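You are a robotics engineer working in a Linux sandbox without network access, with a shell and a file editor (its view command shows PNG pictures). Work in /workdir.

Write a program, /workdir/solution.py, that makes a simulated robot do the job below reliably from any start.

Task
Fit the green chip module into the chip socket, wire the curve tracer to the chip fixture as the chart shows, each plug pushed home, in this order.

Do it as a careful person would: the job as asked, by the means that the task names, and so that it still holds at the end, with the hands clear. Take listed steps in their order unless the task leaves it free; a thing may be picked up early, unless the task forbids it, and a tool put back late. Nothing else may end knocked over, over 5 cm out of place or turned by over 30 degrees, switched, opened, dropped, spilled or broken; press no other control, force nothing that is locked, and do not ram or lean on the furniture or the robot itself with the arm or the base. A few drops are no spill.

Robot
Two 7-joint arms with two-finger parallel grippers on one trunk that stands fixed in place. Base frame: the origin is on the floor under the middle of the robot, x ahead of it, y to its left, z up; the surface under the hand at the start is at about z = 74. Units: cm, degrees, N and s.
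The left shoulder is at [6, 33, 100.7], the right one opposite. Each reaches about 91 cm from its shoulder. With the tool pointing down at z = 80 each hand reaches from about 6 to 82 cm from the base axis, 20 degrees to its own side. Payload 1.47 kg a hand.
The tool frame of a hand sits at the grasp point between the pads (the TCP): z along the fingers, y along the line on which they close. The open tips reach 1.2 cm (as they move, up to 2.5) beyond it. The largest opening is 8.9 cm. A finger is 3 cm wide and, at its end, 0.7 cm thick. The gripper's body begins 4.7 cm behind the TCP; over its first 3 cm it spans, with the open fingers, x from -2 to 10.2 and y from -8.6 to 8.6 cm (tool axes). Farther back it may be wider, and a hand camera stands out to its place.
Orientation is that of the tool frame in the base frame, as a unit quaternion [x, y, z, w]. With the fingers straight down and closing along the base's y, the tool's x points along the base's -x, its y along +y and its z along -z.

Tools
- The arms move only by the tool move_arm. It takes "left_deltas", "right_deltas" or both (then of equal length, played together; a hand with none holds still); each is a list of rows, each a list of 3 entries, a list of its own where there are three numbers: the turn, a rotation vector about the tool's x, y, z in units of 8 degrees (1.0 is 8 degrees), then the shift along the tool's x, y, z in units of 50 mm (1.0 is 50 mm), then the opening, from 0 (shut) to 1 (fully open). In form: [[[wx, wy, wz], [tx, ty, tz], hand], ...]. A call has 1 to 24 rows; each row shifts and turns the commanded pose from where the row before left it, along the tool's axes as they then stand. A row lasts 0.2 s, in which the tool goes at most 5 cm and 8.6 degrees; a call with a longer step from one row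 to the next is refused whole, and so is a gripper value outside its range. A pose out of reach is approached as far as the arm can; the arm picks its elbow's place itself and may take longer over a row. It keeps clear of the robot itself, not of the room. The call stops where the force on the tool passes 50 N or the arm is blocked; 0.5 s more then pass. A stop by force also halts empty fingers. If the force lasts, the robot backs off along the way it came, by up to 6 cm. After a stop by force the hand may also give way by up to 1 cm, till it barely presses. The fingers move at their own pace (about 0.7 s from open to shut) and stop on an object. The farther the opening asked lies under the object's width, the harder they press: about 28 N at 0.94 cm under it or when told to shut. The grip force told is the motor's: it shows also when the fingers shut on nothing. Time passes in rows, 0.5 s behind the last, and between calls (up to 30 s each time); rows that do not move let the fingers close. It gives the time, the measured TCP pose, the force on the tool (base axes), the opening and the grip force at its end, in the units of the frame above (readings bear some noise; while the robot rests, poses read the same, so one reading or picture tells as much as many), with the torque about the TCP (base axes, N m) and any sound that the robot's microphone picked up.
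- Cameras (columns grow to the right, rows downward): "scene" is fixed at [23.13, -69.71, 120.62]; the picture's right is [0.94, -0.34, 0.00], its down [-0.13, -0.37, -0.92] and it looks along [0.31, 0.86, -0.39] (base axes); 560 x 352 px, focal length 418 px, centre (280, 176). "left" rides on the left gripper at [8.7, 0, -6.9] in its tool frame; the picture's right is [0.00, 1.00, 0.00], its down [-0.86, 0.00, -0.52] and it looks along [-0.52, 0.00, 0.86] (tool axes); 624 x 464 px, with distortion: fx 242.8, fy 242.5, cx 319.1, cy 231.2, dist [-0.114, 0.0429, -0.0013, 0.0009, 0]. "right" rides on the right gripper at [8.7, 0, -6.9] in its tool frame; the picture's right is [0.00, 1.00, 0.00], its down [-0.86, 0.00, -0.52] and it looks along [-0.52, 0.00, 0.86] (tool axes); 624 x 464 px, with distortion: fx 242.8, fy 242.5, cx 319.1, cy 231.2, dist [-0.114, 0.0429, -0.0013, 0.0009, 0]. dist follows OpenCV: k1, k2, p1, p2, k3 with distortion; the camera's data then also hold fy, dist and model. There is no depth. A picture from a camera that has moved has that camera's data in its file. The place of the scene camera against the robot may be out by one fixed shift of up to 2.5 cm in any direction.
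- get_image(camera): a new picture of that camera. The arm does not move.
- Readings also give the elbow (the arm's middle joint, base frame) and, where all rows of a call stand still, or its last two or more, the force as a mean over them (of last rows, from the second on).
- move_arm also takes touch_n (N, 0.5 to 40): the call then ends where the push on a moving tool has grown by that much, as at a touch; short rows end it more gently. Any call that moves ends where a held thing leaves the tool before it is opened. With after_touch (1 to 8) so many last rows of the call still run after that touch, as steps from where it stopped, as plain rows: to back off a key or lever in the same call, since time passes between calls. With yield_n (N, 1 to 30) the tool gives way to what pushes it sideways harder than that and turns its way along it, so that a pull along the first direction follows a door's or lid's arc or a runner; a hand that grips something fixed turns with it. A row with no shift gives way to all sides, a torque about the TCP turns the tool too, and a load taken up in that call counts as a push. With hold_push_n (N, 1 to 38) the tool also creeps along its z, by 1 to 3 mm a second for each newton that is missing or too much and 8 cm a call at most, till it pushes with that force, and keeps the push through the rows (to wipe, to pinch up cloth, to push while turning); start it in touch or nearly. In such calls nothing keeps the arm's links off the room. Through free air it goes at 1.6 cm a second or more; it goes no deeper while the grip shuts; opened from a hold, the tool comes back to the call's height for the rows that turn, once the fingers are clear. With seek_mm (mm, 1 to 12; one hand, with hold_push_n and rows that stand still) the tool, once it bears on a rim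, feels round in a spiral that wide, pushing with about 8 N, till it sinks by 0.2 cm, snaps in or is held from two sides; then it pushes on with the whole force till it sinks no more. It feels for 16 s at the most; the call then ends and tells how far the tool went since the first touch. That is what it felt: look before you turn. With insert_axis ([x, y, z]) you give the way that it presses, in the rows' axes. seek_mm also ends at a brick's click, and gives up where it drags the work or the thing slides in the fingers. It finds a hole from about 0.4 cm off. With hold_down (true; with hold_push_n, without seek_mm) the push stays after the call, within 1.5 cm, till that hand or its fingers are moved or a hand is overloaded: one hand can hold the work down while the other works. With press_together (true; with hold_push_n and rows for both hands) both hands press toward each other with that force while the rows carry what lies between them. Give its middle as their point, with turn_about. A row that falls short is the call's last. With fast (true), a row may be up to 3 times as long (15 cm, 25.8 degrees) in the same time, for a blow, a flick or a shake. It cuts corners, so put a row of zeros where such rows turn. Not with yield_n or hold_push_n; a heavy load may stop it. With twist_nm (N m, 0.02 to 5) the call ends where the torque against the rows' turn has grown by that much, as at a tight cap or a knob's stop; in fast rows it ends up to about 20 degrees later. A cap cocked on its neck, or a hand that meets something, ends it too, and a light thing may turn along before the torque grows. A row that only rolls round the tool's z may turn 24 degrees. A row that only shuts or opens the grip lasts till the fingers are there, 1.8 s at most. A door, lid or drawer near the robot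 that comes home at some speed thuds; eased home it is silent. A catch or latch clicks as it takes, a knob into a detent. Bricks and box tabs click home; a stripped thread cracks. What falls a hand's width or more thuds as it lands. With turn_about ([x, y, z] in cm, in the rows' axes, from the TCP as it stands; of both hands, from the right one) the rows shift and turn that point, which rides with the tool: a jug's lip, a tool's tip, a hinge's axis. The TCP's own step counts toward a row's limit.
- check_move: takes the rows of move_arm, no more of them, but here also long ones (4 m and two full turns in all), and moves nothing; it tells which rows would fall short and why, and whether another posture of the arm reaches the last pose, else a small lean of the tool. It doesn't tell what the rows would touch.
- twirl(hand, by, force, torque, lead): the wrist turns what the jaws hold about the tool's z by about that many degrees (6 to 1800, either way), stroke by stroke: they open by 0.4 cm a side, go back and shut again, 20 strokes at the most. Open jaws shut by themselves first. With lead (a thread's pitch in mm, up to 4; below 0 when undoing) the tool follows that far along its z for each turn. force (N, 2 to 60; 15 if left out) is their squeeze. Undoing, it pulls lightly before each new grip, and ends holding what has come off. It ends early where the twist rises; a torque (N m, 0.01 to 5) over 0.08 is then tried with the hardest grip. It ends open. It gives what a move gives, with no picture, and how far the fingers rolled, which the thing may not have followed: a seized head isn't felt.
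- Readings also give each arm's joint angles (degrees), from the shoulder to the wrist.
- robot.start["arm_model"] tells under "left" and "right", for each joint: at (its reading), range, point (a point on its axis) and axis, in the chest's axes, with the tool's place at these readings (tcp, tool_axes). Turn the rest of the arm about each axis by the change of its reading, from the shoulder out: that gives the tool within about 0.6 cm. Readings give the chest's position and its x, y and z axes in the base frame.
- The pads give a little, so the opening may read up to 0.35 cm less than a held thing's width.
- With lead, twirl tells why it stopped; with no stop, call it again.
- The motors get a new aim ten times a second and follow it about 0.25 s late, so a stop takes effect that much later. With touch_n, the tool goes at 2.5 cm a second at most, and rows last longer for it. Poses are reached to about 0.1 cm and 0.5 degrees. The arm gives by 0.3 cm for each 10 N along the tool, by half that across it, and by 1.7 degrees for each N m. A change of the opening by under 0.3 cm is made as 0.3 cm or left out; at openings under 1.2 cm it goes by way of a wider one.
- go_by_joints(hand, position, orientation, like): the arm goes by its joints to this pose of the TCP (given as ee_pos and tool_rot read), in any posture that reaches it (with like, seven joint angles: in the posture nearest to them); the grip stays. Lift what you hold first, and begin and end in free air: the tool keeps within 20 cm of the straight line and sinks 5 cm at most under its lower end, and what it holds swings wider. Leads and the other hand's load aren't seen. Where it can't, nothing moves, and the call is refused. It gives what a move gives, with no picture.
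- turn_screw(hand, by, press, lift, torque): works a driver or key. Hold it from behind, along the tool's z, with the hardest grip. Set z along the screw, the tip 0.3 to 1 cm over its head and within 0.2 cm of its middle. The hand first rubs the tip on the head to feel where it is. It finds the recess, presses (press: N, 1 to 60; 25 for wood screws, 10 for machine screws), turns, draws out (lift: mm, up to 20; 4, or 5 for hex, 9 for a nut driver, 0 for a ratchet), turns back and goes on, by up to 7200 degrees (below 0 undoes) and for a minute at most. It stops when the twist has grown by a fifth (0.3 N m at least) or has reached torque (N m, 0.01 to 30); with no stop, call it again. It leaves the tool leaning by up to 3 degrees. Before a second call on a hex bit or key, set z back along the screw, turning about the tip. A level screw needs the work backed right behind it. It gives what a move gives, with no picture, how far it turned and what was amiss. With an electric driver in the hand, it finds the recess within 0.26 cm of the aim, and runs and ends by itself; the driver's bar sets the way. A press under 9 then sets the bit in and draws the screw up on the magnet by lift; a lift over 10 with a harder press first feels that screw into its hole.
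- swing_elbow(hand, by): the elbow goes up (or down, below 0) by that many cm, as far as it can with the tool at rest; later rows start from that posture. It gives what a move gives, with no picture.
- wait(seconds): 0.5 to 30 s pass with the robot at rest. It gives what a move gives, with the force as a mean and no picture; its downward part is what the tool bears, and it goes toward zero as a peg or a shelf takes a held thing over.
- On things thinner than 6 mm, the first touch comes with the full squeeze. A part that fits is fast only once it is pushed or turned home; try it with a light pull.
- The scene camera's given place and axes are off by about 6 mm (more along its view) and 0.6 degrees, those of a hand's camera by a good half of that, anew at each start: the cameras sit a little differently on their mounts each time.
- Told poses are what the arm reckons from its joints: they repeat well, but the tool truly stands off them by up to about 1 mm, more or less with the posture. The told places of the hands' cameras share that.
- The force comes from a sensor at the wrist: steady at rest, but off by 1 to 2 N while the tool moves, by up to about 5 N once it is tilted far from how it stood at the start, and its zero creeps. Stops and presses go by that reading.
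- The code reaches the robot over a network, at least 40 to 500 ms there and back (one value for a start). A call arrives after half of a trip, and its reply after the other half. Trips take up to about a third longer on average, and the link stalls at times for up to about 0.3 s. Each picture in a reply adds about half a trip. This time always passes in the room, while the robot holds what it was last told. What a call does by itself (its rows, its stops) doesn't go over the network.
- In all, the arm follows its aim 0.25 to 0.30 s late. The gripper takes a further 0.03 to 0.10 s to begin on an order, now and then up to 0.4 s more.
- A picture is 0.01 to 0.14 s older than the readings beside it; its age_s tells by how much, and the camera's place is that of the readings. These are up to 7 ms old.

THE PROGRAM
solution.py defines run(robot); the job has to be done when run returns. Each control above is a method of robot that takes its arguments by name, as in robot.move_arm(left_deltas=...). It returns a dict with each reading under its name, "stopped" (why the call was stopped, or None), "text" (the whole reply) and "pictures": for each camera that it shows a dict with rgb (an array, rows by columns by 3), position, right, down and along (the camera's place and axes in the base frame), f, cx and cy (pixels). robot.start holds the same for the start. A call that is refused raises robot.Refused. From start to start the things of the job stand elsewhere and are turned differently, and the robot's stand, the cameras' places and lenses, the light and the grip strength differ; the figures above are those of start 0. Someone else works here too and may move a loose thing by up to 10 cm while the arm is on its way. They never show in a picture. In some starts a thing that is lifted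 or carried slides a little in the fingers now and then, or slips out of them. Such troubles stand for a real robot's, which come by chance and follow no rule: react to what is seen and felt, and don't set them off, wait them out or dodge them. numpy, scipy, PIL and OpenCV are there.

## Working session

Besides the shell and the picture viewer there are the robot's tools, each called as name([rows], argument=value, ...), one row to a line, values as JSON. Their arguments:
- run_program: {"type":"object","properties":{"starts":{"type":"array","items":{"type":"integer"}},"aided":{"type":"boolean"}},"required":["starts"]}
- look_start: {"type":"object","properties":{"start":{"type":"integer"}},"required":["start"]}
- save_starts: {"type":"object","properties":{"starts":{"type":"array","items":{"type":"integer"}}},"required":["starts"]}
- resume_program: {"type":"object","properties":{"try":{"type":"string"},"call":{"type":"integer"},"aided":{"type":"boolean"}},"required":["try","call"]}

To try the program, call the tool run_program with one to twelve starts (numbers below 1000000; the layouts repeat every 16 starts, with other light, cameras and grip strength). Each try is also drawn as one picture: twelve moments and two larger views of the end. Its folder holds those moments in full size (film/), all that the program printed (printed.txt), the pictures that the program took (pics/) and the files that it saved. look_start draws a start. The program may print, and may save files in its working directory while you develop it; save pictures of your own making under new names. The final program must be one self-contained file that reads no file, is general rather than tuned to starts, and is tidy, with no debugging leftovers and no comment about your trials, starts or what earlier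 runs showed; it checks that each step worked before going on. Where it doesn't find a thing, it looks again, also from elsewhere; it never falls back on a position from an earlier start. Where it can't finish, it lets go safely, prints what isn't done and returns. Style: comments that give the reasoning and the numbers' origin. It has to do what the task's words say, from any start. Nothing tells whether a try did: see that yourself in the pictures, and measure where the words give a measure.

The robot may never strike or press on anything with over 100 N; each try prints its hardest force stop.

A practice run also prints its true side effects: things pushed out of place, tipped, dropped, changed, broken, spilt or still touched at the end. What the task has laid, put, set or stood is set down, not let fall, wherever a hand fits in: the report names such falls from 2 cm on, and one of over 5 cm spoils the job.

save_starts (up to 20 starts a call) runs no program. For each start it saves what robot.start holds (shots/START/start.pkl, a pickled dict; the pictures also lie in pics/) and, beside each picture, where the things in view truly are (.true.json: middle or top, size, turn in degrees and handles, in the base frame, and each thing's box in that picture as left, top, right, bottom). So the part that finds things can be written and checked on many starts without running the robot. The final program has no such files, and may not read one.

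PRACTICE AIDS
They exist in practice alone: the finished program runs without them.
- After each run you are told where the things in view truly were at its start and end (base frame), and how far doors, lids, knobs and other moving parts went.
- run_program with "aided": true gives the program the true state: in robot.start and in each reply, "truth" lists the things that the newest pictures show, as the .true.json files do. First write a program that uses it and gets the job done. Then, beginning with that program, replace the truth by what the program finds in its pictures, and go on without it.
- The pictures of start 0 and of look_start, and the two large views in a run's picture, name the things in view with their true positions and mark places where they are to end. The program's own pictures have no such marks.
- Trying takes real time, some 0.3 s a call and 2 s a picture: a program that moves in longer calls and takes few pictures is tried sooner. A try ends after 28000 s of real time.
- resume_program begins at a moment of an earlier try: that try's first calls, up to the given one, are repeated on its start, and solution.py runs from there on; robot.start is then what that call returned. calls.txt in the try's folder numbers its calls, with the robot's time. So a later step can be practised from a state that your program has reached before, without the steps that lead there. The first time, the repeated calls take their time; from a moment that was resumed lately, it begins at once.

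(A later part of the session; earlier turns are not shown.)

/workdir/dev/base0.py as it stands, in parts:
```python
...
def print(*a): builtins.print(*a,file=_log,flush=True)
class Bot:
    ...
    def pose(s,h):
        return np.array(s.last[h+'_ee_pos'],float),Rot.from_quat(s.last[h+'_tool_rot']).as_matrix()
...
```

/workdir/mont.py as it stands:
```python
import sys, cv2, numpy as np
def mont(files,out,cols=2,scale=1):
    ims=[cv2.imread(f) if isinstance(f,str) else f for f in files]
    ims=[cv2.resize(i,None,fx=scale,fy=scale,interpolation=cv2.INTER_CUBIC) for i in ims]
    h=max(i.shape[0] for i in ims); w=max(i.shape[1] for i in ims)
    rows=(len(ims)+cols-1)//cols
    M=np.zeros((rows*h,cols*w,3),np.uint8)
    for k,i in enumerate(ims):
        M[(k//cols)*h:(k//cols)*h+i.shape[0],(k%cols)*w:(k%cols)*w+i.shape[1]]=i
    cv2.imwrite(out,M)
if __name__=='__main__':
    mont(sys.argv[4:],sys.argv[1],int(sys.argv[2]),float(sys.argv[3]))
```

View /workdir/v/m.png

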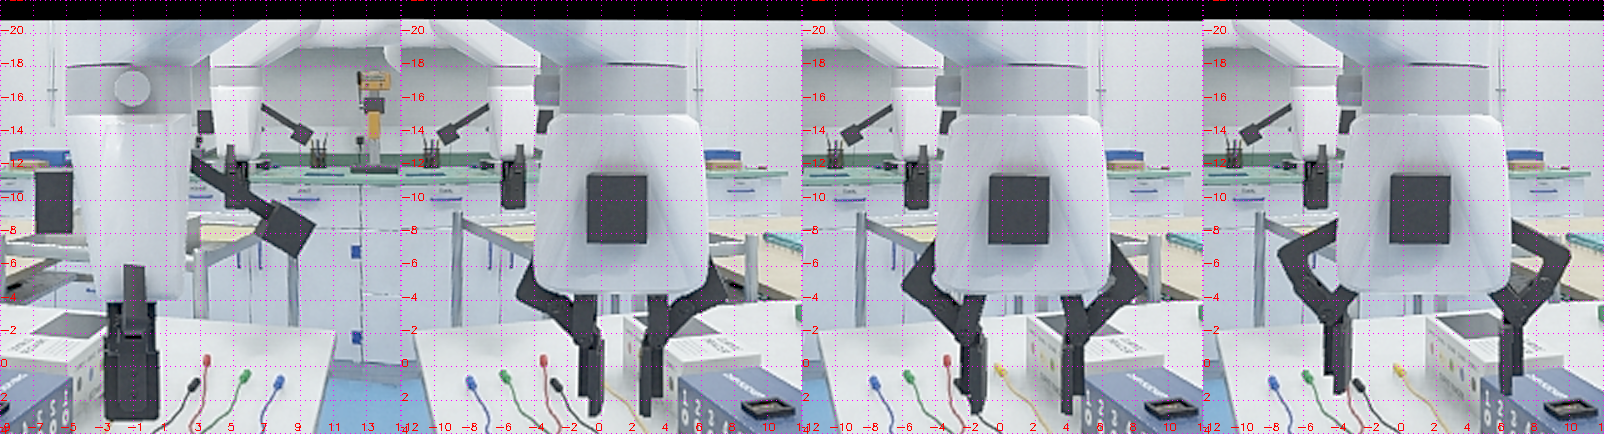

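```bash
cd /workdir; mkdir -p src; cat > src/10_geometry.py <<'E'
import cv2
import numpy as np
from scipy.optimize import least_squares
from scipy.spatial.transform import Rotation

# ---------------------------------------------------------------- geometry
UP = np.array([0.0, 0.0, 1.0])
DOWN = np.diag([-1.0, 1.0, -1.0])  # tool axes: fingers down, closing along y
TABLE = 74.0


def turn(axis, degrees):
    return Rotation.from_euler(axis, degrees, degrees=True).as_matrix()


def tool(yaw, pitch=0.0, roll=0.0):
    """Tool axes for a heading. The heading is where the tool's -x points, as does a held pin.

    Pitch swings the fingers toward the heading, roll swings them to its left.
    """
    return turn("z", yaw) @ turn("x", roll) @ turn("y", -pitch) @ DOWN


def heading(yaw):
    return turn("z", yaw)[:, 0]


def bearing(vector):
    return float(np.degrees(np.arctan2(vector[1], vector[0])))


def wrap(degrees, low=-180.0):
    return (degrees - low) % 360.0 + low


def at_height(point, z):
    return np.array([point[0], point[1], z], float)


def disc(diameter):
    size = int(round(diameter)) | 1
    return cv2.getStructuringElement(cv2.MORPH_ELLIPSE, (size, size))


def peak(score):
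    """Column and row of a map's maximum, refined by a parabola, and its value."""
    row, col = np.unravel_index(np.argmax(score), score.shape)

    def refine(line, i):
        if not 0 < i < len(line) - 1:
            return float(i)
        a, b, c = line[i - 1:i + 2]
        return i + 0.5 * (a - c) / min(a - 2 * b + c, -1e-9)

    return refine(score[row], col), refine(score[:, col], row), float(score[row, col])


class View:
    """A hand camera's picture with its pose. `mount` (shift, turn) corrects the told pose."""

    def __init__(self, picture, mount):
        self.rgb, self.mount = picture["rgb"], mount
        self.told_origin = np.array(picture["position"], float)
        self.told_axes = np.array([picture[k] for k in ("right", "down", "along")], float).T
        self.focal = np.array([picture["f"], picture.get("fy", picture["f"])])
        self.centre = np.array([picture["cx"], picture["cy"]])
        self.dist = np.array(picture.get("dist", [0.0] * 5), float)
        self.clear = np.ones(self.rgb.shape[:2], np.float32)  # 0 where the gripper is in the way
        # The table is white and fills most of a picture, so it gives the white balance.
        pixels = self.rgb[:260:3, ::3].reshape(-1, 3).astype(np.float32)
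        pale = pixels[pixels.min(1) >= np.percentile(pixels.min(1), 70)]
        self.image = self.rgb.astype(np.float32) / np.median(pale, axis=0)

    @property
    def origin(self):
        return self.told_origin + self.told_axes @ self.mount[:3]

    @property
    def axes(self):
        return self.told_axes @ Rotation.from_rotvec(self.mount[3:]).as_matrix()

    def project(self, points):
        local = (np.asarray(points) - self.origin) @ self.axes
        depth = np.maximum(local[..., 2], 1e-3)
        x, y = np.clip(local[..., 0] / depth, -3, 3), np.clip(local[..., 1] / depth, -3, 3)
        k1, k2, p1, p2, k3 = self.dist
        r2 = x * x + y * y
        radial = 1 + r2 * (k1 + r2 * (k2 + r2 * k3))
        bent = [x * radial + 2 * p1 * x * y + p2 * (r2 + 2 * x * x),
                y * radial + 2 * p2 * x * y + p1 * (r2 + 2 * y * y)]
        return np.stack(bent, -1) * self.focal + self.centre

    def sample(self, points, image=None):
        """Colours (or values of `image`) at a 2D array of points; 0 outside the picture."""
        pixels = self.project(points).astype(np.float32)
        return cv2.remap(self.image if image is None else image, pixels, None, cv2.INTER_LINEAR)

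    def sees(self, points):
        return self.sample(points, self.clear) > 0.99


class Patch:
    """A grid of points on a plane, for looking at that plane head-on in centimetres."""

    def __init__(self, middle, across, down, width, height, step):
        self.across, self.down, self.step = np.asarray(across, float), np.asarray(down, float), step
        self.half = np.array([round(width / 2 / step), round(height / 2 / step)])
        self.middle = np.asarray(middle, float)
        self.u, self.v = np.meshgrid(*[np.arange(-n, n + 1) * step for n in self.half])
        self.points = self.middle + self.u[..., None] * self.across + self.v[..., None] * self.down

    def point(self, col, row):
        u, v = (np.array([col, row]) - self.half) * self.step
        return self.middle + u * self.across + v * self.down

    def cell(self, points):
        offset = np.asarray(points) - self.middle
        return np.stack([offset @ self.across, offset @ self.down], -1) / self.step + self.half


def level_patch(middle, width, height, step, yaw=0.0):
    return Patch(middle, heading(yaw), heading(yaw + 90), width, height, step)


E
cat > dev/data.py <<'E'
import sys,glob,pickle,numpy as np,cv2,importlib.util,os
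sys.path.insert(0,'/workdir')
from mont import mont
np.set_printoptions(precision=2,suppress=True,linewidth=200)
def load(parts='*'):
    ns={'__name__':'sol'}
    src=''.join(open(f).read() for f in sorted(glob.glob('/workdir/src/[0-8]*.py')))
    exec(compile(src,'/workdir/v/_all.py','exec'),ns); open('/workdir/v/_all.py','w').write(src)
    return ns
RUNS={int(r.split('start')[1]):r for r in glob.glob('/workdir/runs/009_*')+glob.glob('/workdir/runs/010_*')}
def shot(s,name):
    f=glob.glob(f'{RUNS[s]}/snap_*_{name}.pkl')
    if not f: return None
    d=pickle.load(open(f[0],'rb')); return list(d['pictures'].values())[0],d['truth']
def truth(s):
    T={}
    for f in sorted(glob.glob(f'{RUNS[s]}/snap_*.pkl')):
        for t in pickle.load(open(f,'rb'))['truth']:
            L=T.setdefault(t['name'],[]); c=np.array(t.get('centre',t.get('top')))
            if not any(np.linalg.norm(c-np.array(o.get('centre',o.get('top'))))<2 for o in L): L.append(t)
    return T
def u8(a): return np.clip(a*200,0,255).astype(np.uint8)[...,::-1].copy() if a.ndim==3 else cv2.cvtColor(np.clip(a*200,0,255).astype(np.uint8),cv2.COLOR_GRAY2BGR)
E
cat > dev/t_col.py <<'E'
from data import *
globals().update(load())
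S={}
for s in sorted(RUNS):
    T=truth(s)
    if s in (16,27,30): print(s,{k:(v[0].get('centre'),v[0].get('size'),v[0].get('yaw')) for k,v in T.items() if 'plug' not in k and 'lead' not in k})
    for nm in ('lookL','lookR'):
        v=View(shot(s,nm)[0],np.zeros(6))
        for c in ('red','yellow','green','blue','black'):
            for t in T[c+' test plug']:
                p=level_patch(np.array(t['centre']),2,3,0.1)
                uv=v.project(np.array(t['centre']))
                if not(20<uv[0]<600 and 10<uv[1]<255): continue
                im=v.sample(p.points).reshape(-1,3); k=np.argsort(im.min(1))[:150]
                S.setdefault(c,[]).append(np.median(im[k],0))
for c,a in S.items():
    a=np.array(a,np.float32); h=cv2.cvtColor(a[None],cv2.COLOR_RGB2HSV)[0]; h[:,0]=(h[:,0]+60)%360-60
    print(c,len(a),np.percentile(h,[0,10,50,90,100],axis=0).T.round(2).tolist())
fl=[]
for s in sorted(RUNS):
    v=View(shot(s,'chipfar')[0],np.zeros(6)); fl.append(np.median(v.image[200:240,:15].reshape(-1,3),0))
print(cv2.cvtColor(np.array(fl,np.float32)[None],cv2.COLOR_RGB2HSV)[0].T)
ims=[]
for s in sorted(RUNS):
    for h in 'LR':
        m=np.max([shot(s,n+h)[0]['rgb'] for n in ('front','near','pre','look')],0); ims.append(m[245:345,270:370,::-1].copy())
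mont(ims,'/workdir/v/m.png',11,1.2)
E
cd dev; python3 t_col.py
```

```text
16 {'green chip module': ([64.9, -23.2, 74.9], [2.6, 3.4, 1.9], -63.0), 'chip socket': (None, [2.7, 3.5], -86.0)}
27 {'green chip module': ([55.9, -37.5, 74.9], [2.6, 3.4, 1.9], -163.0), 'chip socket': (None, [2.7, 3.5], -87.0)}
30 {'green chip module': ([36.3, -11.9, 74.9], [2.6, 3.4, 1.9], -76.0), 'chip socket': (None, [2.7, 3.5], -89.0)}
red 32 [[-2.57, 0.75, 1.27, 2.66, 5.65], [0.64, 0.68, 0.72, 0.74, 0.75], [0.5, 0.65, 0.77, 0.86, 0.97]]
yellow 32 [[46.4, 46.69, 48.05, 49.69, 59.47], [0.66, 0.71, 0.77, 0.81, 0.81], [0.66, 0.81, 0.93, 1.01, 1.05]]
green 33 [[125.72, 130.67, 134.71, 138.17, 142.22], [0.53, 0.57, 0.6, 0.63, 0.65], [0.4, 0.49, 0.64, 0.7, 0.86]]
blue 30 [[220.49, 221.14, 222.39, 223.76, 270.07], [0.12, 0.68, 0.73, 0.75, 0.77], [0.19, 0.65, 0.74, 0.86, 0.9]]
black 33 [[57.53, 130.23, 213.27, 221.47, 243.71], [0.01, 0.04, 0.1, 0.17, 0.26], [0.16, 0.19, 0.23, 0.25, 0.29]]
[[206.93 208.28 209.4  206.71 208.51 207.92 207.23 202.49 206.01 206.16 207.46 208.57 207.03 205.9  207.2  208.63]
 [  0.48   0.53   0.54   0.48   0.51   0.51   0.48   0.42   0.45   0.46   0.49   0.52   0.47   0.47   0.51   0.49]
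 [  0.94   0.89   0.95   0.91   0.93   0.88   0.88   0.96   0.95   0.97   0.92   0.86   0.95   1.     0.89   0.97]]
```

View /workdir/v/m.png

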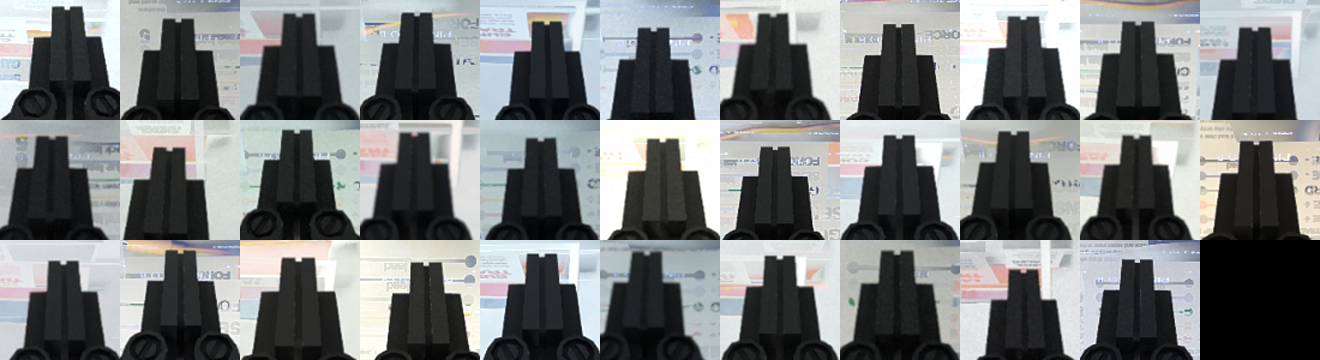

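```bash
cd /workdir; cat > src/20_boxes.py <<'E'
# ---------------------------------------------------------------- colours
HUES = {"red": 1.0, "yellow": 48.0, "green": 135.0, "blue": 222.0}  # after white balance
COLOURS = ("red", "yellow", "green", "blue", "black")  # the tracer's jacks, left to right


def colour_maps(image, shade=1.0):
    """For each lead colour a map that runs from 0 (not it) to 1 (fully it).

    The plastics are about 0.6 to 0.8 saturated and black reflects a quarter of what the table
    does, so 0.5 falls about where a blurred edge truly lies. `shade` is the local white level.
    """
    hue, saturation, value = cv2.split(cv2.cvtColor(np.ascontiguousarray(image, np.float32),
                                                    cv2.COLOR_RGB2HSV))
    level = value / shade
    strength = np.clip((saturation - 0.1) / 0.48, 0, 1) * np.clip((level - 0.12) / 0.14, 0, 1)
    maps = {name: strength * np.clip((30 - np.abs(wrap(hue - centre))) / 12, 0, 1)
            for name, centre in HUES.items()}
    maps["black"] = np.clip((0.78 - level) / 0.5, 0, 1) * np.clip((0.5 - saturation) / 0.2, 0, 1)
    return maps


# ---------------------------------------------------------------- the two boxes
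RING = 0.88  # outer radius of the ring round a jack


class Box:
    """An instrument with a row of jacks on its front. Its frame starts on the table under the
    middle of that face; x runs into the box, y to the left."""

    def __init__(self, name, jacks, pitch, jack_height, size, ring_colours=None):
        self.name, self.ring_colours = name, ring_colours
        self.offsets = ((jacks - 1) / 2 - np.arange(jacks)) * pitch
        self.jack_height = jack_height
        self.depth, self.length, self.height = size
        self.pose = None  # x, y, yaw
        self.plugged = {}  # jack index -> colour of the plug in it

    @property
    def yaw(self):
        return self.pose[2]

    def point(self, x, y, z):
        local = np.stack(np.broadcast_arrays(x, y, z), -1).astype(float)
        return local @ turn("z", self.yaw).T + at_height(self.pose, TABLE)

    def local(self, points):
        return (np.asarray(points) - at_height(self.pose, TABLE)) @ turn("z", self.yaw)

    def jack(self, index):
        return self.point(0.0, self.offsets[index], self.jack_height)

    def distance(self, points):
        reach = np.array([self.depth, self.length, self.height]) / 2
        outside = np.abs(self.local(points) - reach * [1, 0, 1]) - reach
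        return np.linalg.norm(np.maximum(outside, 0), axis=-1) + np.minimum(outside.max(-1), 0)

    def ring_image(self, image, index):
        """A map in which this jack's ring is bright and the panel round it dark."""
        if self.ring_colours is None:
            return image.min(-1)
        return -image.min(-1)


def search_box(view, box):
    """The pose of the box's row of rings in a picture that faces it, or None."""
    grid = level_patch([62.0, 8.0, TABLE + box.jack_height], 60, 110, 0.2)
    circle = [np.array([0, np.cos(a), np.sin(a)]) for a in np.arange(6) * np.pi / 3]
    on = np.array([view.sample(grid.points + 0.6 * c) for c in circle])
    off = np.array([view.sample(grid.points + 1.2 * c) for c in circle])
    seen = view.sees(grid.points)
    if box.ring_colours is None:
        ring = np.sort(on.min(-1), 0)[1] - np.sort(off.min(-1), 0)[-2]
        scores = [np.clip(ring / 0.25, 0, 1) * seen] * len(box.offsets)
    else:
        ring = np.sort(off.min(-1), 0)[1] - np.sort(on.min(-1), 0)[-2]
        tint = colour_maps(on.mean(0), np.maximum(off.mean((0, -1)), 0.2))
        scores = [np.clip(ring / 0.12, 0, 1) * np.clip(2 * tint[c], 0, 1) * seen
                  for c in box.ring_colours]
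    scores = [cv2.GaussianBlur(cv2.dilate(s.astype(np.float32), disc(3)), (0, 0), 0.8)
              for s in scores]
    best = (0.0, None)
    for yaw in np.arange(-25, 25.1, 1.0):
        total = 0
        for score, offset in zip(scores, box.offsets):
            shift = heading(yaw + 90)[:2] * offset / grid.step
            total = total + cv2.warpAffine(score, np.c_[np.eye(2), -shift], score.shape[::-1])
        col, row, value = peak(total / len(scores))
        if value > best[0]:
            best = (value, np.array([*grid.point(col, row)[:2], yaw]))
    return best[1] if best[0] > 0.45 else None


def find_rings(view, box, reach=0.7):
    """[(jack index, pixel)] of the free rings seen within `reach` of where they are expected."""
    step = 0.04
    across = heading(box.yaw + 90)
    template = Patch([0, 0, 0], across, UP, 2.5, 2.5, step)
    radius = np.hypot(template.u, template.v)
    inner, outer = (radius > 0.42) & (radius < RING), (radius >= RING) & (radius < 1.25)
    kernel = (inner / inner.sum() - outer / outer.sum()).astype(np.float32)
    found = []
    for index in set(range(len(box.offsets))) - set(box.plugged):
        patch = Patch(box.jack(index), across, UP, 2.5 + 2 * reach, 2.5 + 2 * reach, step)
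        image = box.ring_image(view.sample(patch.points), index)
        response = cv2.matchTemplate(image, kernel, cv2.TM_CCORR)
        col, row, contrast = peak(response)
        if not (0.5 < col < response.shape[1] - 1.5 and 0.5 < row < response.shape[0] - 1.5):
            continue
        window = np.s_[round(row):round(row) + len(kernel), round(col):round(col) + len(kernel)]
        used = inner | outer
        likeness = np.corrcoef(image[window][used], inner[used])[0, 1] if contrast > 0.05 else 0
        if likeness > 0.7 and view.sees(patch.points)[window][radius < 1.1].all():
            centre = patch.point(col + template.half[0], row + template.half[1])
            found.append((index, view.project(centre)))
    return found


def ring_errors(view, box, rings):
    """How far the rings lie from where the box's pose puts them, in units of 0.3 pixels."""
    indices, pixels = zip(*rings)
    return (view.project(box.jack(list(indices))) - pixels).ravel() / 0.3


def relocate_box(view, box):
    """Brings the box's pose up to date from a picture. True if enough rings agreed on it."""
    before = box.pose.copy()
    for reach in (0.6, 1.5):
        rings = find_rings(view, box, reach)
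        if len(rings) < 2:
            continue

        def errors(pose):
            box.pose = pose
            # The old pose only steadies what few rings leave open, the yaw above all.
            return np.r_[ring_errors(view, box, rings), (pose - before) / [1.0, 1.0, 0.7]]

        fit = least_squares(errors, before, loss="soft_l1", f_scale=2.0)
        box.pose = fit.x
        if np.percentile(np.abs(fit.fun[:-3]), 75) < 6:
            return True
        box.pose = before
    return False


# ---------------------------------------------------------------- camera calibration
FINGERTIP = np.array([1.5, 0.0, 2.48])  # the shut fingers' edge nearest the camera, tool frame


def finger_outline(views):
    """Mask and tip pixel of the shut fingers: what stays black while the background changes."""
    light = np.max([v.image.mean(-1) for v in views], 0)
    _, labels = cv2.connectedComponents((light < 0.42).astype(np.uint8), connectivity=4)
    mask = labels == labels[330, round(views[0].centre[0])]
    mask = cv2.morphologyEx(mask.astype(np.uint8), cv2.MORPH_OPEN, np.ones((9, 15), np.uint8))
    top = np.flatnonzero(mask.any(1))[0]
    middle = round(np.flatnonzero(mask[top + 8]).mean())

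    def edge(profile):
        """Where a profile that starts on the finger has risen half way to the background."""
        half = (profile[:3].mean() + np.median(profile[-5:])) / 2
        i = np.argmax(profile > half)
        return i - (profile[i] - half) / (profile[i] - profile[i - 1])

    across = light[top + 4:top + 14].mean(0)
    beside = np.r_[middle - 9:middle - 4, middle + 5:middle + 10]  # the pads leave a notch between
    column = middle + (edge(across[middle:middle + 22]) - edge(across[middle:middle - 22:-1])) / 2
    row = top + 8 - edge(light[top + 8:top - 10:-1][:, beside].mean(1))
    return mask, np.array([column, row])


def calibrate(views, box, tip_point, tip_pixel):
    """Fits the camera's mount and the box's pose to the rings in several pictures.

    The rings from different places fix how the camera is turned; the fingertip (`tip_point`, as
    it stood in the first picture) and the rings' height fix where it sits. The priors are the
    stated spread of the mounts, 0.35 cm and 0.35 degrees. Returns the median miss in pixels.
    """
    mount = views[0].mount
    for reach in (1.0, 0.5):
        seen = [(v, find_rings(v, box, reach)) for v in views]
        seen = [(v, rings) for v, rings in seen if len(rings) >= 2]
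        if len(seen) < 2:
            return np.inf

        def errors(x):
            mount[:], box.pose = x[:6], x[6:9]
            parts = []
            for (view, rings), slack in zip(seen, x[9:].reshape(-1, 3)):
                # The arm truly stands up to 0.1 cm off its reading, differently in each pose.
                view.mount = mount + np.r_[slack, 0, 0, 0]
                parts.append(ring_errors(view, box, rings))
                view.mount = mount
            return np.concatenate(parts + [(views[0].project(tip_point) - tip_pixel) / 0.5,
                                           x[:3] / 0.35, x[3:6] / np.radians(0.35), x[9:] / 0.03])

        fit = least_squares(errors, np.r_[mount, box.pose, np.zeros(3 * len(seen))],
                            loss="soft_l1", f_scale=2.0, x_scale="jac")
        errors(fit.x)
    return 0.3 * np.median(np.abs(fit.fun[:2 * sum(len(rings) for _, rings in seen)]))


def make_boxes():
    """Measured on the equipment: jack count, pitch and height; depth, length and height."""
    return (Box("curve tracer", 5, 4.29, 4.0, (10.7, 24.2, 7.8), COLOURS),
            Box("chip fixture", 8, 3.257, 4.27, (10.2, 27.2, 8.2)))


E
cat > dev/t_box.py <<'E'
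from data import *
import time
globals().update(load())
M=np.array([[0,1,0],[-0.86,0,-0.52],[-0.52,0,0.86]]).T
def toolpose(s,p):
    st=pickle.load(open(f'/workdir/shots/{s%16}/start.pkl','rb')); R=Rotation.from_quat(st['right_tool_rot']).as_matrix(); v=View(st['pictures']['right'],np.zeros(6))
    M=R.T@v.told_axes; m=R.T@(v.told_origin-st['right_ee_pos'])
    Rt=p.told_axes@M.T; return p.told_origin-Rt@m,Rt
def setup(s,verbose=False):
    tr,fx=make_boxes(); mounts={}; out=[]; masks={}
    for h,box in (('L',tr),('R',fx)):
        mount=mounts[h]=np.zeros(6)
        V=[View(shot(s,n+h)[0],mount) for n in ('front','near','pre','look')]
        mask,tip=finger_outline(V); clear=1-cv2.dilate(mask,disc(7)).astype(np.float32); clear[385:]=0; masks[h]=clear
        for v in V: v.clear=clear
        t=time.time(); box.pose=search_box(V[0],box); t1=time.time()-t
        if box.pose is None: print(s,h,'NOT FOUND'); continue
        p0=box.pose.copy()
        p,R=toolpose(s,V[0])
        t=time.time(); e=calibrate(V[:3],box,p+R@FINGERTIP,tip)
        if verbose:
            print(s,h,'search d',p0-box.pose,'rings',[len(find_rings(v,box)) for v in V],'miss %.2f'%e,mount[:3],np.degrees(mount[3:]),'t %.1f %.1f'%(t1,time.time()-t),end=' ')
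            if h=='R':
                T=truth(s)['chip socket'][0]; print('socket',box.local(T['top']),'dyaw %.1f'%(box.yaw-T['yaw']-90))
            else: print(box.pose)
    return tr,fx,mounts,masks
if __name__=='__main__':
    pickle.dump({s:(lambda r:(r[0].pose,r[1].pose,r[2],r[3]))(setup(s,True)) for s in sorted(RUNS)},open('/workdir/v/cal.pkl','wb'))
E
cd dev; python3 t_box.py
```

```text
(no output)
```

```bash
cd /workdir/dev; sed -i "s/^if __name__=='__main__':/if sys.argv[0].endswith('t_box.py'):/" t_box.py; sed -i "s/    return ns/    ns.pop('__name__'); return ns/" data.py; python3 t_box.py
```

```text
16 L search d [-1.46  0.33 -0.29] rings [5, 5, 2, 4] miss 0.10 [-0.39  0.17 -0.32] [-0.91 -0.15 -0.07] t 0.4 0.2 [60.67 28.28  0.29]
16 R search d [-0.03 -0.01  0.79] rings [8, 8, 5, 8] miss 0.07 [-0.03 -0.16  0.22] [-0.21  0.04 -0.08] t 0.4 0.2 socket [3.96 0.   8.2 ] dyaw 0.2
17 L search d [-0.79  0.01 -0.18] rings [5, 5, 3, 5] miss 0.08 [-0.02 -0.07  0.27] [-0.71  0.12 -0.35] t 0.4 0.2 [55.13 18.34  0.18]
17 R search d [-0.32 -0.04  0.12] rings [8, 8, 5, 8] miss 0.06 [ 0.17  0.   -0.04] [-0.32 -0.3   0.04] t 0.4 0.3 socket [4.01 0.15 8.2 ] dyaw -0.1
18 L search d [ 0.12  0.42 -0.59] rings [5, 5, 3, 5] miss 0.12 [-0.33 -0.51 -0.68] [-0.8  -0.19 -0.08] t 0.4 0.2 [60.16 28.56 -0.41]
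18 R search d [ 0.85 -0.08  0.91] rings [8, 8, 5, 8] miss 0.07 [ 0.17 -0.5   0.45] [-0.01  0.19 -0.06] t 0.4 0.3 socket [ 3.96 -0.04  8.2 ] dyaw 0.1
19 L search d [-0.37 -0.32  0.52] rings [5, 5, 3, 5] miss 0.09 [ 0.16 -0.01 -0.26] [-0.36  0.35 -0.05] t 0.4 0.2 [60.37 13.58  0.48]
19 R search d [ 0.42 -0.2   0.89] rings [8, 8, 5, 8] miss 0.06 [-0.03 -0.36  0.17] [-0.13  0.19  0.33] t 0.4 0.3 socket [4.05 0.08 8.3 ] dyaw 0.1
20 L search d [-0.1   0.23  0.79] rings [5, 5, 3, 5] miss 0.11 [-0.1  -0.07 -0.06] [-0.2  -0.14 -0.09] t 0.4 0.2 [65.27 18.25  0.21]
20 R search d [-0.09 -0.19 -0.15] rings [8, 8, 5, 8] miss 0.05 [ 0.07 -0.22  0.68] [-0.22  0.17  0.01] t 0.4 0.3 socket [ 3.68 -0.06  8.2 ] dyaw 0.2
21 L search d [ 0.5  -0.07  1.2 ] rings [5, 5, 3, 5] miss 0.09 [ 0.26 -0.57  0.11] [-0.38 -0.06  0.12] t 0.4 0.2 [55.32 33.68 -0.2 ]
21 R search d [-0.42 -0.58  0.68] rings [8, 8, 5, 8] miss 0.08 [ 0.35 -0.09  0.44] [-0.41  0.06  0.03] t 0.4 0.3 socket [ 4.09 -0.06  8.2 ] dyaw 0.3
22 L search d [ 0.57 -0.17 -0.16] rings [5, 5, 3, 5] miss 0.10 [ 0.44 -0.58  0.25] [-0.38 -0.19 -0.33] t 0.4 0.2 [60.54 28.64  0.16]
22 R search d [ 0.02 -0.3  -0.65] rings [8, 8, 5, 8] miss 0.09 [ 0.05  0.17 -0.3 ] [0.19 0.16 0.04] t 0.4 0.3 socket [ 3.95 -0.05  8.2 ] dyaw 0.7
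23 L search d [-0.54 -0.22 -0.01] rings [5, 5, 4, 5] miss 0.06 [ 0.25  0.   -0.22] [-0.46 -0.03 -0.13] t 0.5 0.2 [60.43 23.41  0.01]
23 R search d [-0.19 -0.04  1.08] rings [8, 8, 5, 8] miss 0.08 [-0.02 -0.18 -0.09] [-0.32 -0.07  0.33] t 0.4 0.3 socket [3.96 0.04 8.2 ] dyaw -0.1
24 L search d [ 0.68  0.06 -0.17] rings [5, 5, 3, 5] miss 0.08 [-0.22 -0.06  0.11] [0.26 0.03 0.08] t 0.4 0.2 [65.49 18.49  0.17]
24 R search d [ 1.22 -0.08  0.54] rings [8, 8, 5, 8] miss 0.06 [ 0.13 -0.51 -0.36] [ 0.09 -0.06 -0.08] t 0.4 0.3 socket [3.84 0.01 8.2 ] dyaw 0.5
25 L search d [-0.45 -0.08 -0.12] rings [5, 5, 2, 5] miss 0.08 [-0.11 -0.11 -0.05] [-0.64  0.24  0.15] t 0.3 0.2 [55.4  18.27  0.12]
25 R search d [-0.22 -0.12  0.66] rings [8, 8, 5, 8] miss 0.05 [0.22 0.21 0.04] [ 0.12 -0.24  0.14] t 0.4 0.2 socket [ 4.02 -0.05  8.2 ] dyaw 0.3
26 L search d [-0.5  -0.26 -0.55] rings [5, 5, 2, 5] miss 0.06 [ 0.14 -0.17 -0.8 ] [-0.57  0.02 -0.14] t 0.3 0.2 [65.37 28.29 -0.45]
26 R search d [-0.16 -0.5   0.37] rings [8, 8, 5, 8] miss 0.06 [ 0.04 -0.2   0.56] [-0.28  0.58  0.15] t 0.4 0.3 socket [ 3.97 -0.    8.2 ] dyaw -0.4
27 L search d [ 0.32  0.08 -0.04] rings [5, 5, 3, 5] miss 0.07 [-0.15 -0.36 -0.32] [-0.31  0.06 -0.  ] t 0.3 0.2 [65.48 18.67  0.04]
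27 R search d [-1.34  0.1  -0.84] rings [8, 8, 5, 8] miss 0.10 [ 0.   -0.05  0.05] [-0.88 -0.11 -0.49] t 0.4 0.3 socket [ 3.72 -0.01  8.2 ] dyaw -0.2
28 L search d [-0.53  0.05 -0.15] rings [5, 5, 3, 5] miss 0.08 [ 0.03 -0.21  0.73] [-0.62  0.02 -0.05] t 0.3 0.2 [50.53 28.58  0.15]
28 R search d [0.43 0.4  0.88] rings [8, 8, 5, 8] miss 0.06 [-0.29 -0.36  0.13] [-0.03 -0.03  0.01] t 0.4 0.2 socket [ 4.07 -0.07  8.2 ] dyaw 0.1
29 L search d [-0.11  0.06 -1.  ] rings [5, 5, 3, 5] miss 0.05 [-0.14 -0.01 -0.34] [-0.22  0.09 -0.33] t 0.3 0.2 [60.27 28.43  0.  ]
29 R search d [-0.01 -0.89  0.15] rings [8, 8, 5, 8] miss 0.07 [ 0.42  0.14 -0.07] [ 0.07  0.49 -0.2 ] t 0.4 0.3 socket [ 4.06 -0.03  8.2 ] dyaw -0.2
30 L search d [-0.41  0.03 -1.68] rings [5, 5, 3, 5] miss 0.09 [ 0.01 -0.13 -0.25] [-0.56 -0.13 -0.13] t 0.3 0.2 [60.41 33.52 -0.32]
30 R search d [-1.07 -0.54 -0.38] rings [8, 8, 5, 8] miss 0.06 [0.01 0.18 0.74] [-0.38  0.46 -0.05] t 0.4 0.3 socket [ 4.07 -0.1   8.3 ] dyaw 0.4
31 L search d [1.99 0.65 0.82] rings [5, 5, 3, 5] miss 0.06 [-0.09 -0.52 -0.56] [ 0.43 -0.29  0.01] t 0.3 0.2 [65.58 33.35  0.18]
31 R search d [0.54 0.04 0.96] rings [8, 8, 5, 8] miss 0.06 [ 0.13 -0.1   0.13] [ 0.13 -0.01 -0.21] t 0.4 0.3 socket [ 3.71 -0.13  8.2 ] dyaw 0.0
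```

```bash
cd /workdir/dev; cat > t_glob.py <<'E'
from t_box import *
D=[]
for s in sorted(RUNS):
    tr,fx,mounts,masks=setup(s)
    for h,box in (('L',tr),('R',fx)):
        V=[View(shot(s,n+h)[0],mounts[h]) for n in ('front','near','pre','look')]
        for v in V: v.clear=masks[h]
        tip=finger_outline(V)[1]; p,R=toolpose(s,V[0])
        D.append((h,box,[(v,find_rings(v,box)) for v in V],tip,p,R,np.r_[mounts[h],box.pose,np.zeros(12)]))
def res(x,d,g):
    h,box,seen,tip,p,R,_=d; box.pose=x[6:9]; k=0 if h=='L' else 1
    box.jack_height=g[k]; n=len(box.offsets); box.offsets=((n-1)/2-np.arange(n))*g[2+k]
    out=[]
    for (v,r),sl in zip(seen,x[9:].reshape(-1,3)):
        v.mount=x[:6]+np.r_[sl,0,0,0]; out.append(ring_errors(v,box,r)*2)
    v=seen[0][0]; v.mount=x[:6]
    return np.concatenate(out+[(v.project(p+R@[1.5,0,g[4]])-tip)/0.5,x[:3]/.35,x[3:6]/np.radians(.35),x[9:]/0.04])
def tot(g,show=False):
    o=[];X=[]
    for d in D:
        f=least_squares(res,d[-1],args=(d,g),x_scale='jac'); o.append(f.fun); X.append(f.x)
    X=np.array(X)
    if show:
        for k in (0,1): print('mean',X[k::2,:3].mean(0),np.degrees(X[k::2,3:6]).mean(0),'sd',X[k::2,:3].std(0),np.degrees(X[k::2,3:6]).std(0),'slack',X[k::2,9:].mean(0),X[k::2,9:].std(0))
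        print((X[::2,6:8]%5).T,X[::2,8])
    return np.concatenate(o)
f=least_squares(tot,[4.0,4.27,4.29,3.257,2.48],diff_step=3e-3,max_nfev=4)
np.set_printoptions(precision=3); print(f.x,f.cost); np.set_printoptions(precision=2); tot(f.x,True)
E
timeout 550 python3 t_glob.py
```

```text
[4.135 4.289 4.201 3.304 2.219] 187.05703344780255
mean [-0.01  0.02  0.08] [-0.11 -0.06 -0.04] sd [0.21 0.23 0.36] [0.29 0.11 0.17] slack [ 0.02  0.01  0.   -0.   -0.01 -0.   -0.02  0.    0.    0.   -0.01 -0.  ] [0.02 0.01 0.01 0.02 0.03 0.01 0.01 0.01 0.01 0.02 0.02 0.01]
mean [0.1  0.01 0.04] [-0.18  0.02  0.01] sd [0.16 0.22 0.33] [0.26 0.23 0.23] slack [ 0.01  0.01  0.   -0.   -0.01 -0.   -0.01 -0.    0.01  0.   -0.   -0.01] [0.03 0.02 0.02 0.02 0.03 0.01 0.02 0.01 0.01 0.03 0.02 0.02]
[[0.4  4.96 0.03 0.24 0.21 0.16 0.45 0.29 0.38 0.14 0.21 0.32 0.28 0.14 0.21 0.53]
 [3.32 3.39 3.53 3.59 3.23 3.65 3.63 3.37 3.49 3.23 3.24 3.67 3.55 3.4  3.54 3.41]] [-0.07 -0.1  -0.12  0.02 -0.04 -0.07  0.15  0.05  0.07  0.09 -0.24 -0.01 -0.02  0.02 -0.3   0.23]
```

```bash
cd /workdir; sed -i 's/Box("curve tracer", 5, 4.29, 4.0,/Box("curve tracer", 5, 4.2, 4.13,/; s/Box("chip fixture", 8, 3.257, 4.27,/Box("chip fixture", 8, 3.3, 4.29,/; s/FINGERTIP = np.array(\[1.5, 0.0, 2.48\])/FINGERTIP = np.array([1.5, 0.0, 2.22])/' src/20_boxes.py; cd dev; python3 t_box.py | grep socket | sed 's/.*socket//' | tr '\n' ' '; cat >> data.py <<'E'
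def scene(ns,s):
    tp,fp,mounts,masks=pickle.load(open('/workdir/v/cal.pkl','rb'))[s]
    tr,fx=ns['make_boxes'](); tr.pose=tp; fx.pose=fp
    def view(name):
        sh=shot(s,name)
        if sh is None: return None
        h='L' if 'L' in name else 'R'; v=ns['View'](sh[0],mounts[h]); v.clear=masks[h]; return v
    return tr,fx,view
def ticks(im,p,every=1):
    for a in np.arange(-60,61,every):
        c=int(round(a/p.step+p.half[0])); r=int(round(a/p.step+p.half[1])); n=10 if a%5==0 else 4
        if 0<=c<im.shape[1]: im[:n,c]=(255,0,255); im[::8,c]=(255,0,255) if a%5==0 else im[::8,c]
        if 0<=r<im.shape[0]: im[r,:n]=(255,0,255); im[r,::8]=(255,0,255) if a%5==0 else im[r,::8]
    return im
E
cat > t_meas.py <<'E'
from data import *
globals().update(load())
tr,fx,view=scene(globals(),24)
ims=[]
for b,n in ((fx,'nearR'),(tr,'nearL')):
    p=Patch(b.point(0,0,5),-heading(b.yaw+90),-UP,32,12,.05); ims.append(ticks(u8(view(n).sample(p.points)),p))
for b,n in ((fx,'socket'),(tr,'lookL')):
    p=Patch(b.point(5,0,b.height),-heading(b.yaw+90),-heading(b.yaw),32,14,.05); ims.append(ticks(u8(view(n).sample(p.points)),p))
mont(ims,'/workdir/v/m.png',2,1)
E
python3 t_meas.py
```

```text
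 [3.7  0.02 8.2 ] dyaw 0.2  [3.74 0.16 8.2 ] dyaw -0.1  [ 3.7  -0.02  8.2 ] dyaw 0.0  [3.78 0.09 8.3 ] dyaw 0.1  [ 3.43 -0.05  8.2 ] dyaw 0.2  [ 3.82 -0.06  8.2 ] dyaw 0.2  [ 3.73 -0.03  8.2 ] dyaw 0.5  [3.7  0.05 8.2 ] dyaw -0.1  [3.58 0.03 8.2 ] dyaw 0.5  [ 3.75 -0.03  8.2 ] dyaw 0.4  [3.73 0.01 8.2 ] dyaw -0.4  [3.47 0.01 8.2 ] dyaw -0.1  [ 3.78 -0.09  8.2 ] dyaw 0.1  [ 3.81 -0.02  8.2 ] dyaw -0.2  [ 3.83 -0.09  8.3 ] dyaw 0.3  [ 3.49 -0.09  8.2 ] dyaw -0.2 
```

View /workdir/v/m.png

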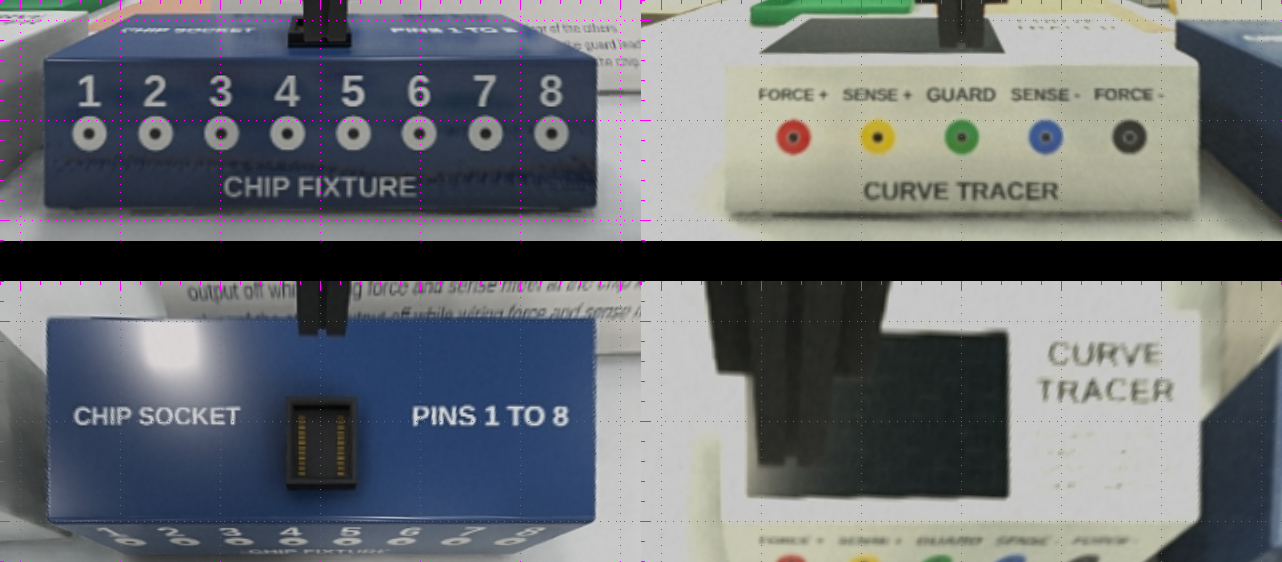

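```bash
cd /workdir; sed -i 's/(10.7, 24.2, 7.8)/(10.3, 23.8, 7.8)/; s/(10.2, 27.2, 8.2)/(10.2, 27.5, 8.2)/' src/20_boxes.py; cd dev; cat > t_meas.py <<'E'
from data import *
globals().update(load())
ims=[]
for s in (16,21,24,27):
    tr,fx,view=scene(globals(),s)
    v=view('chart')
    up=turn('y',40)@UP
    p=Patch(fx.point(23,-10.6,12),-heading(90),-up,48,40,.12); ims.append(ticks(u8(v.sample(p.points)),p))
for s in (16,21,24,27):
    tr,fx,view=scene(globals(),s)
    T=truth(s)['green chip module'][0]; a=(T['yaw']+90+135)%180-135
    p=level_patch(at_height(T['centre'],75.6),8,8,.04,a); im=ticks(u8(view('chip').sample(p.points)),p)
    p=level_patch(fx.point(3.7,0,8.8),8,8,.04,fx.yaw); ims.append(np.hstack([im,ticks(u8(view('socket').sample(p.points)),p)]))
mont(ims,'/workdir/v/m.png',4,1); im=cv2.imread('/workdir/v/m.png'); cv2.imwrite('/workdir/v/m.png',im[:540])
E
python3 t_meas.py
```

```text
(no output)
```

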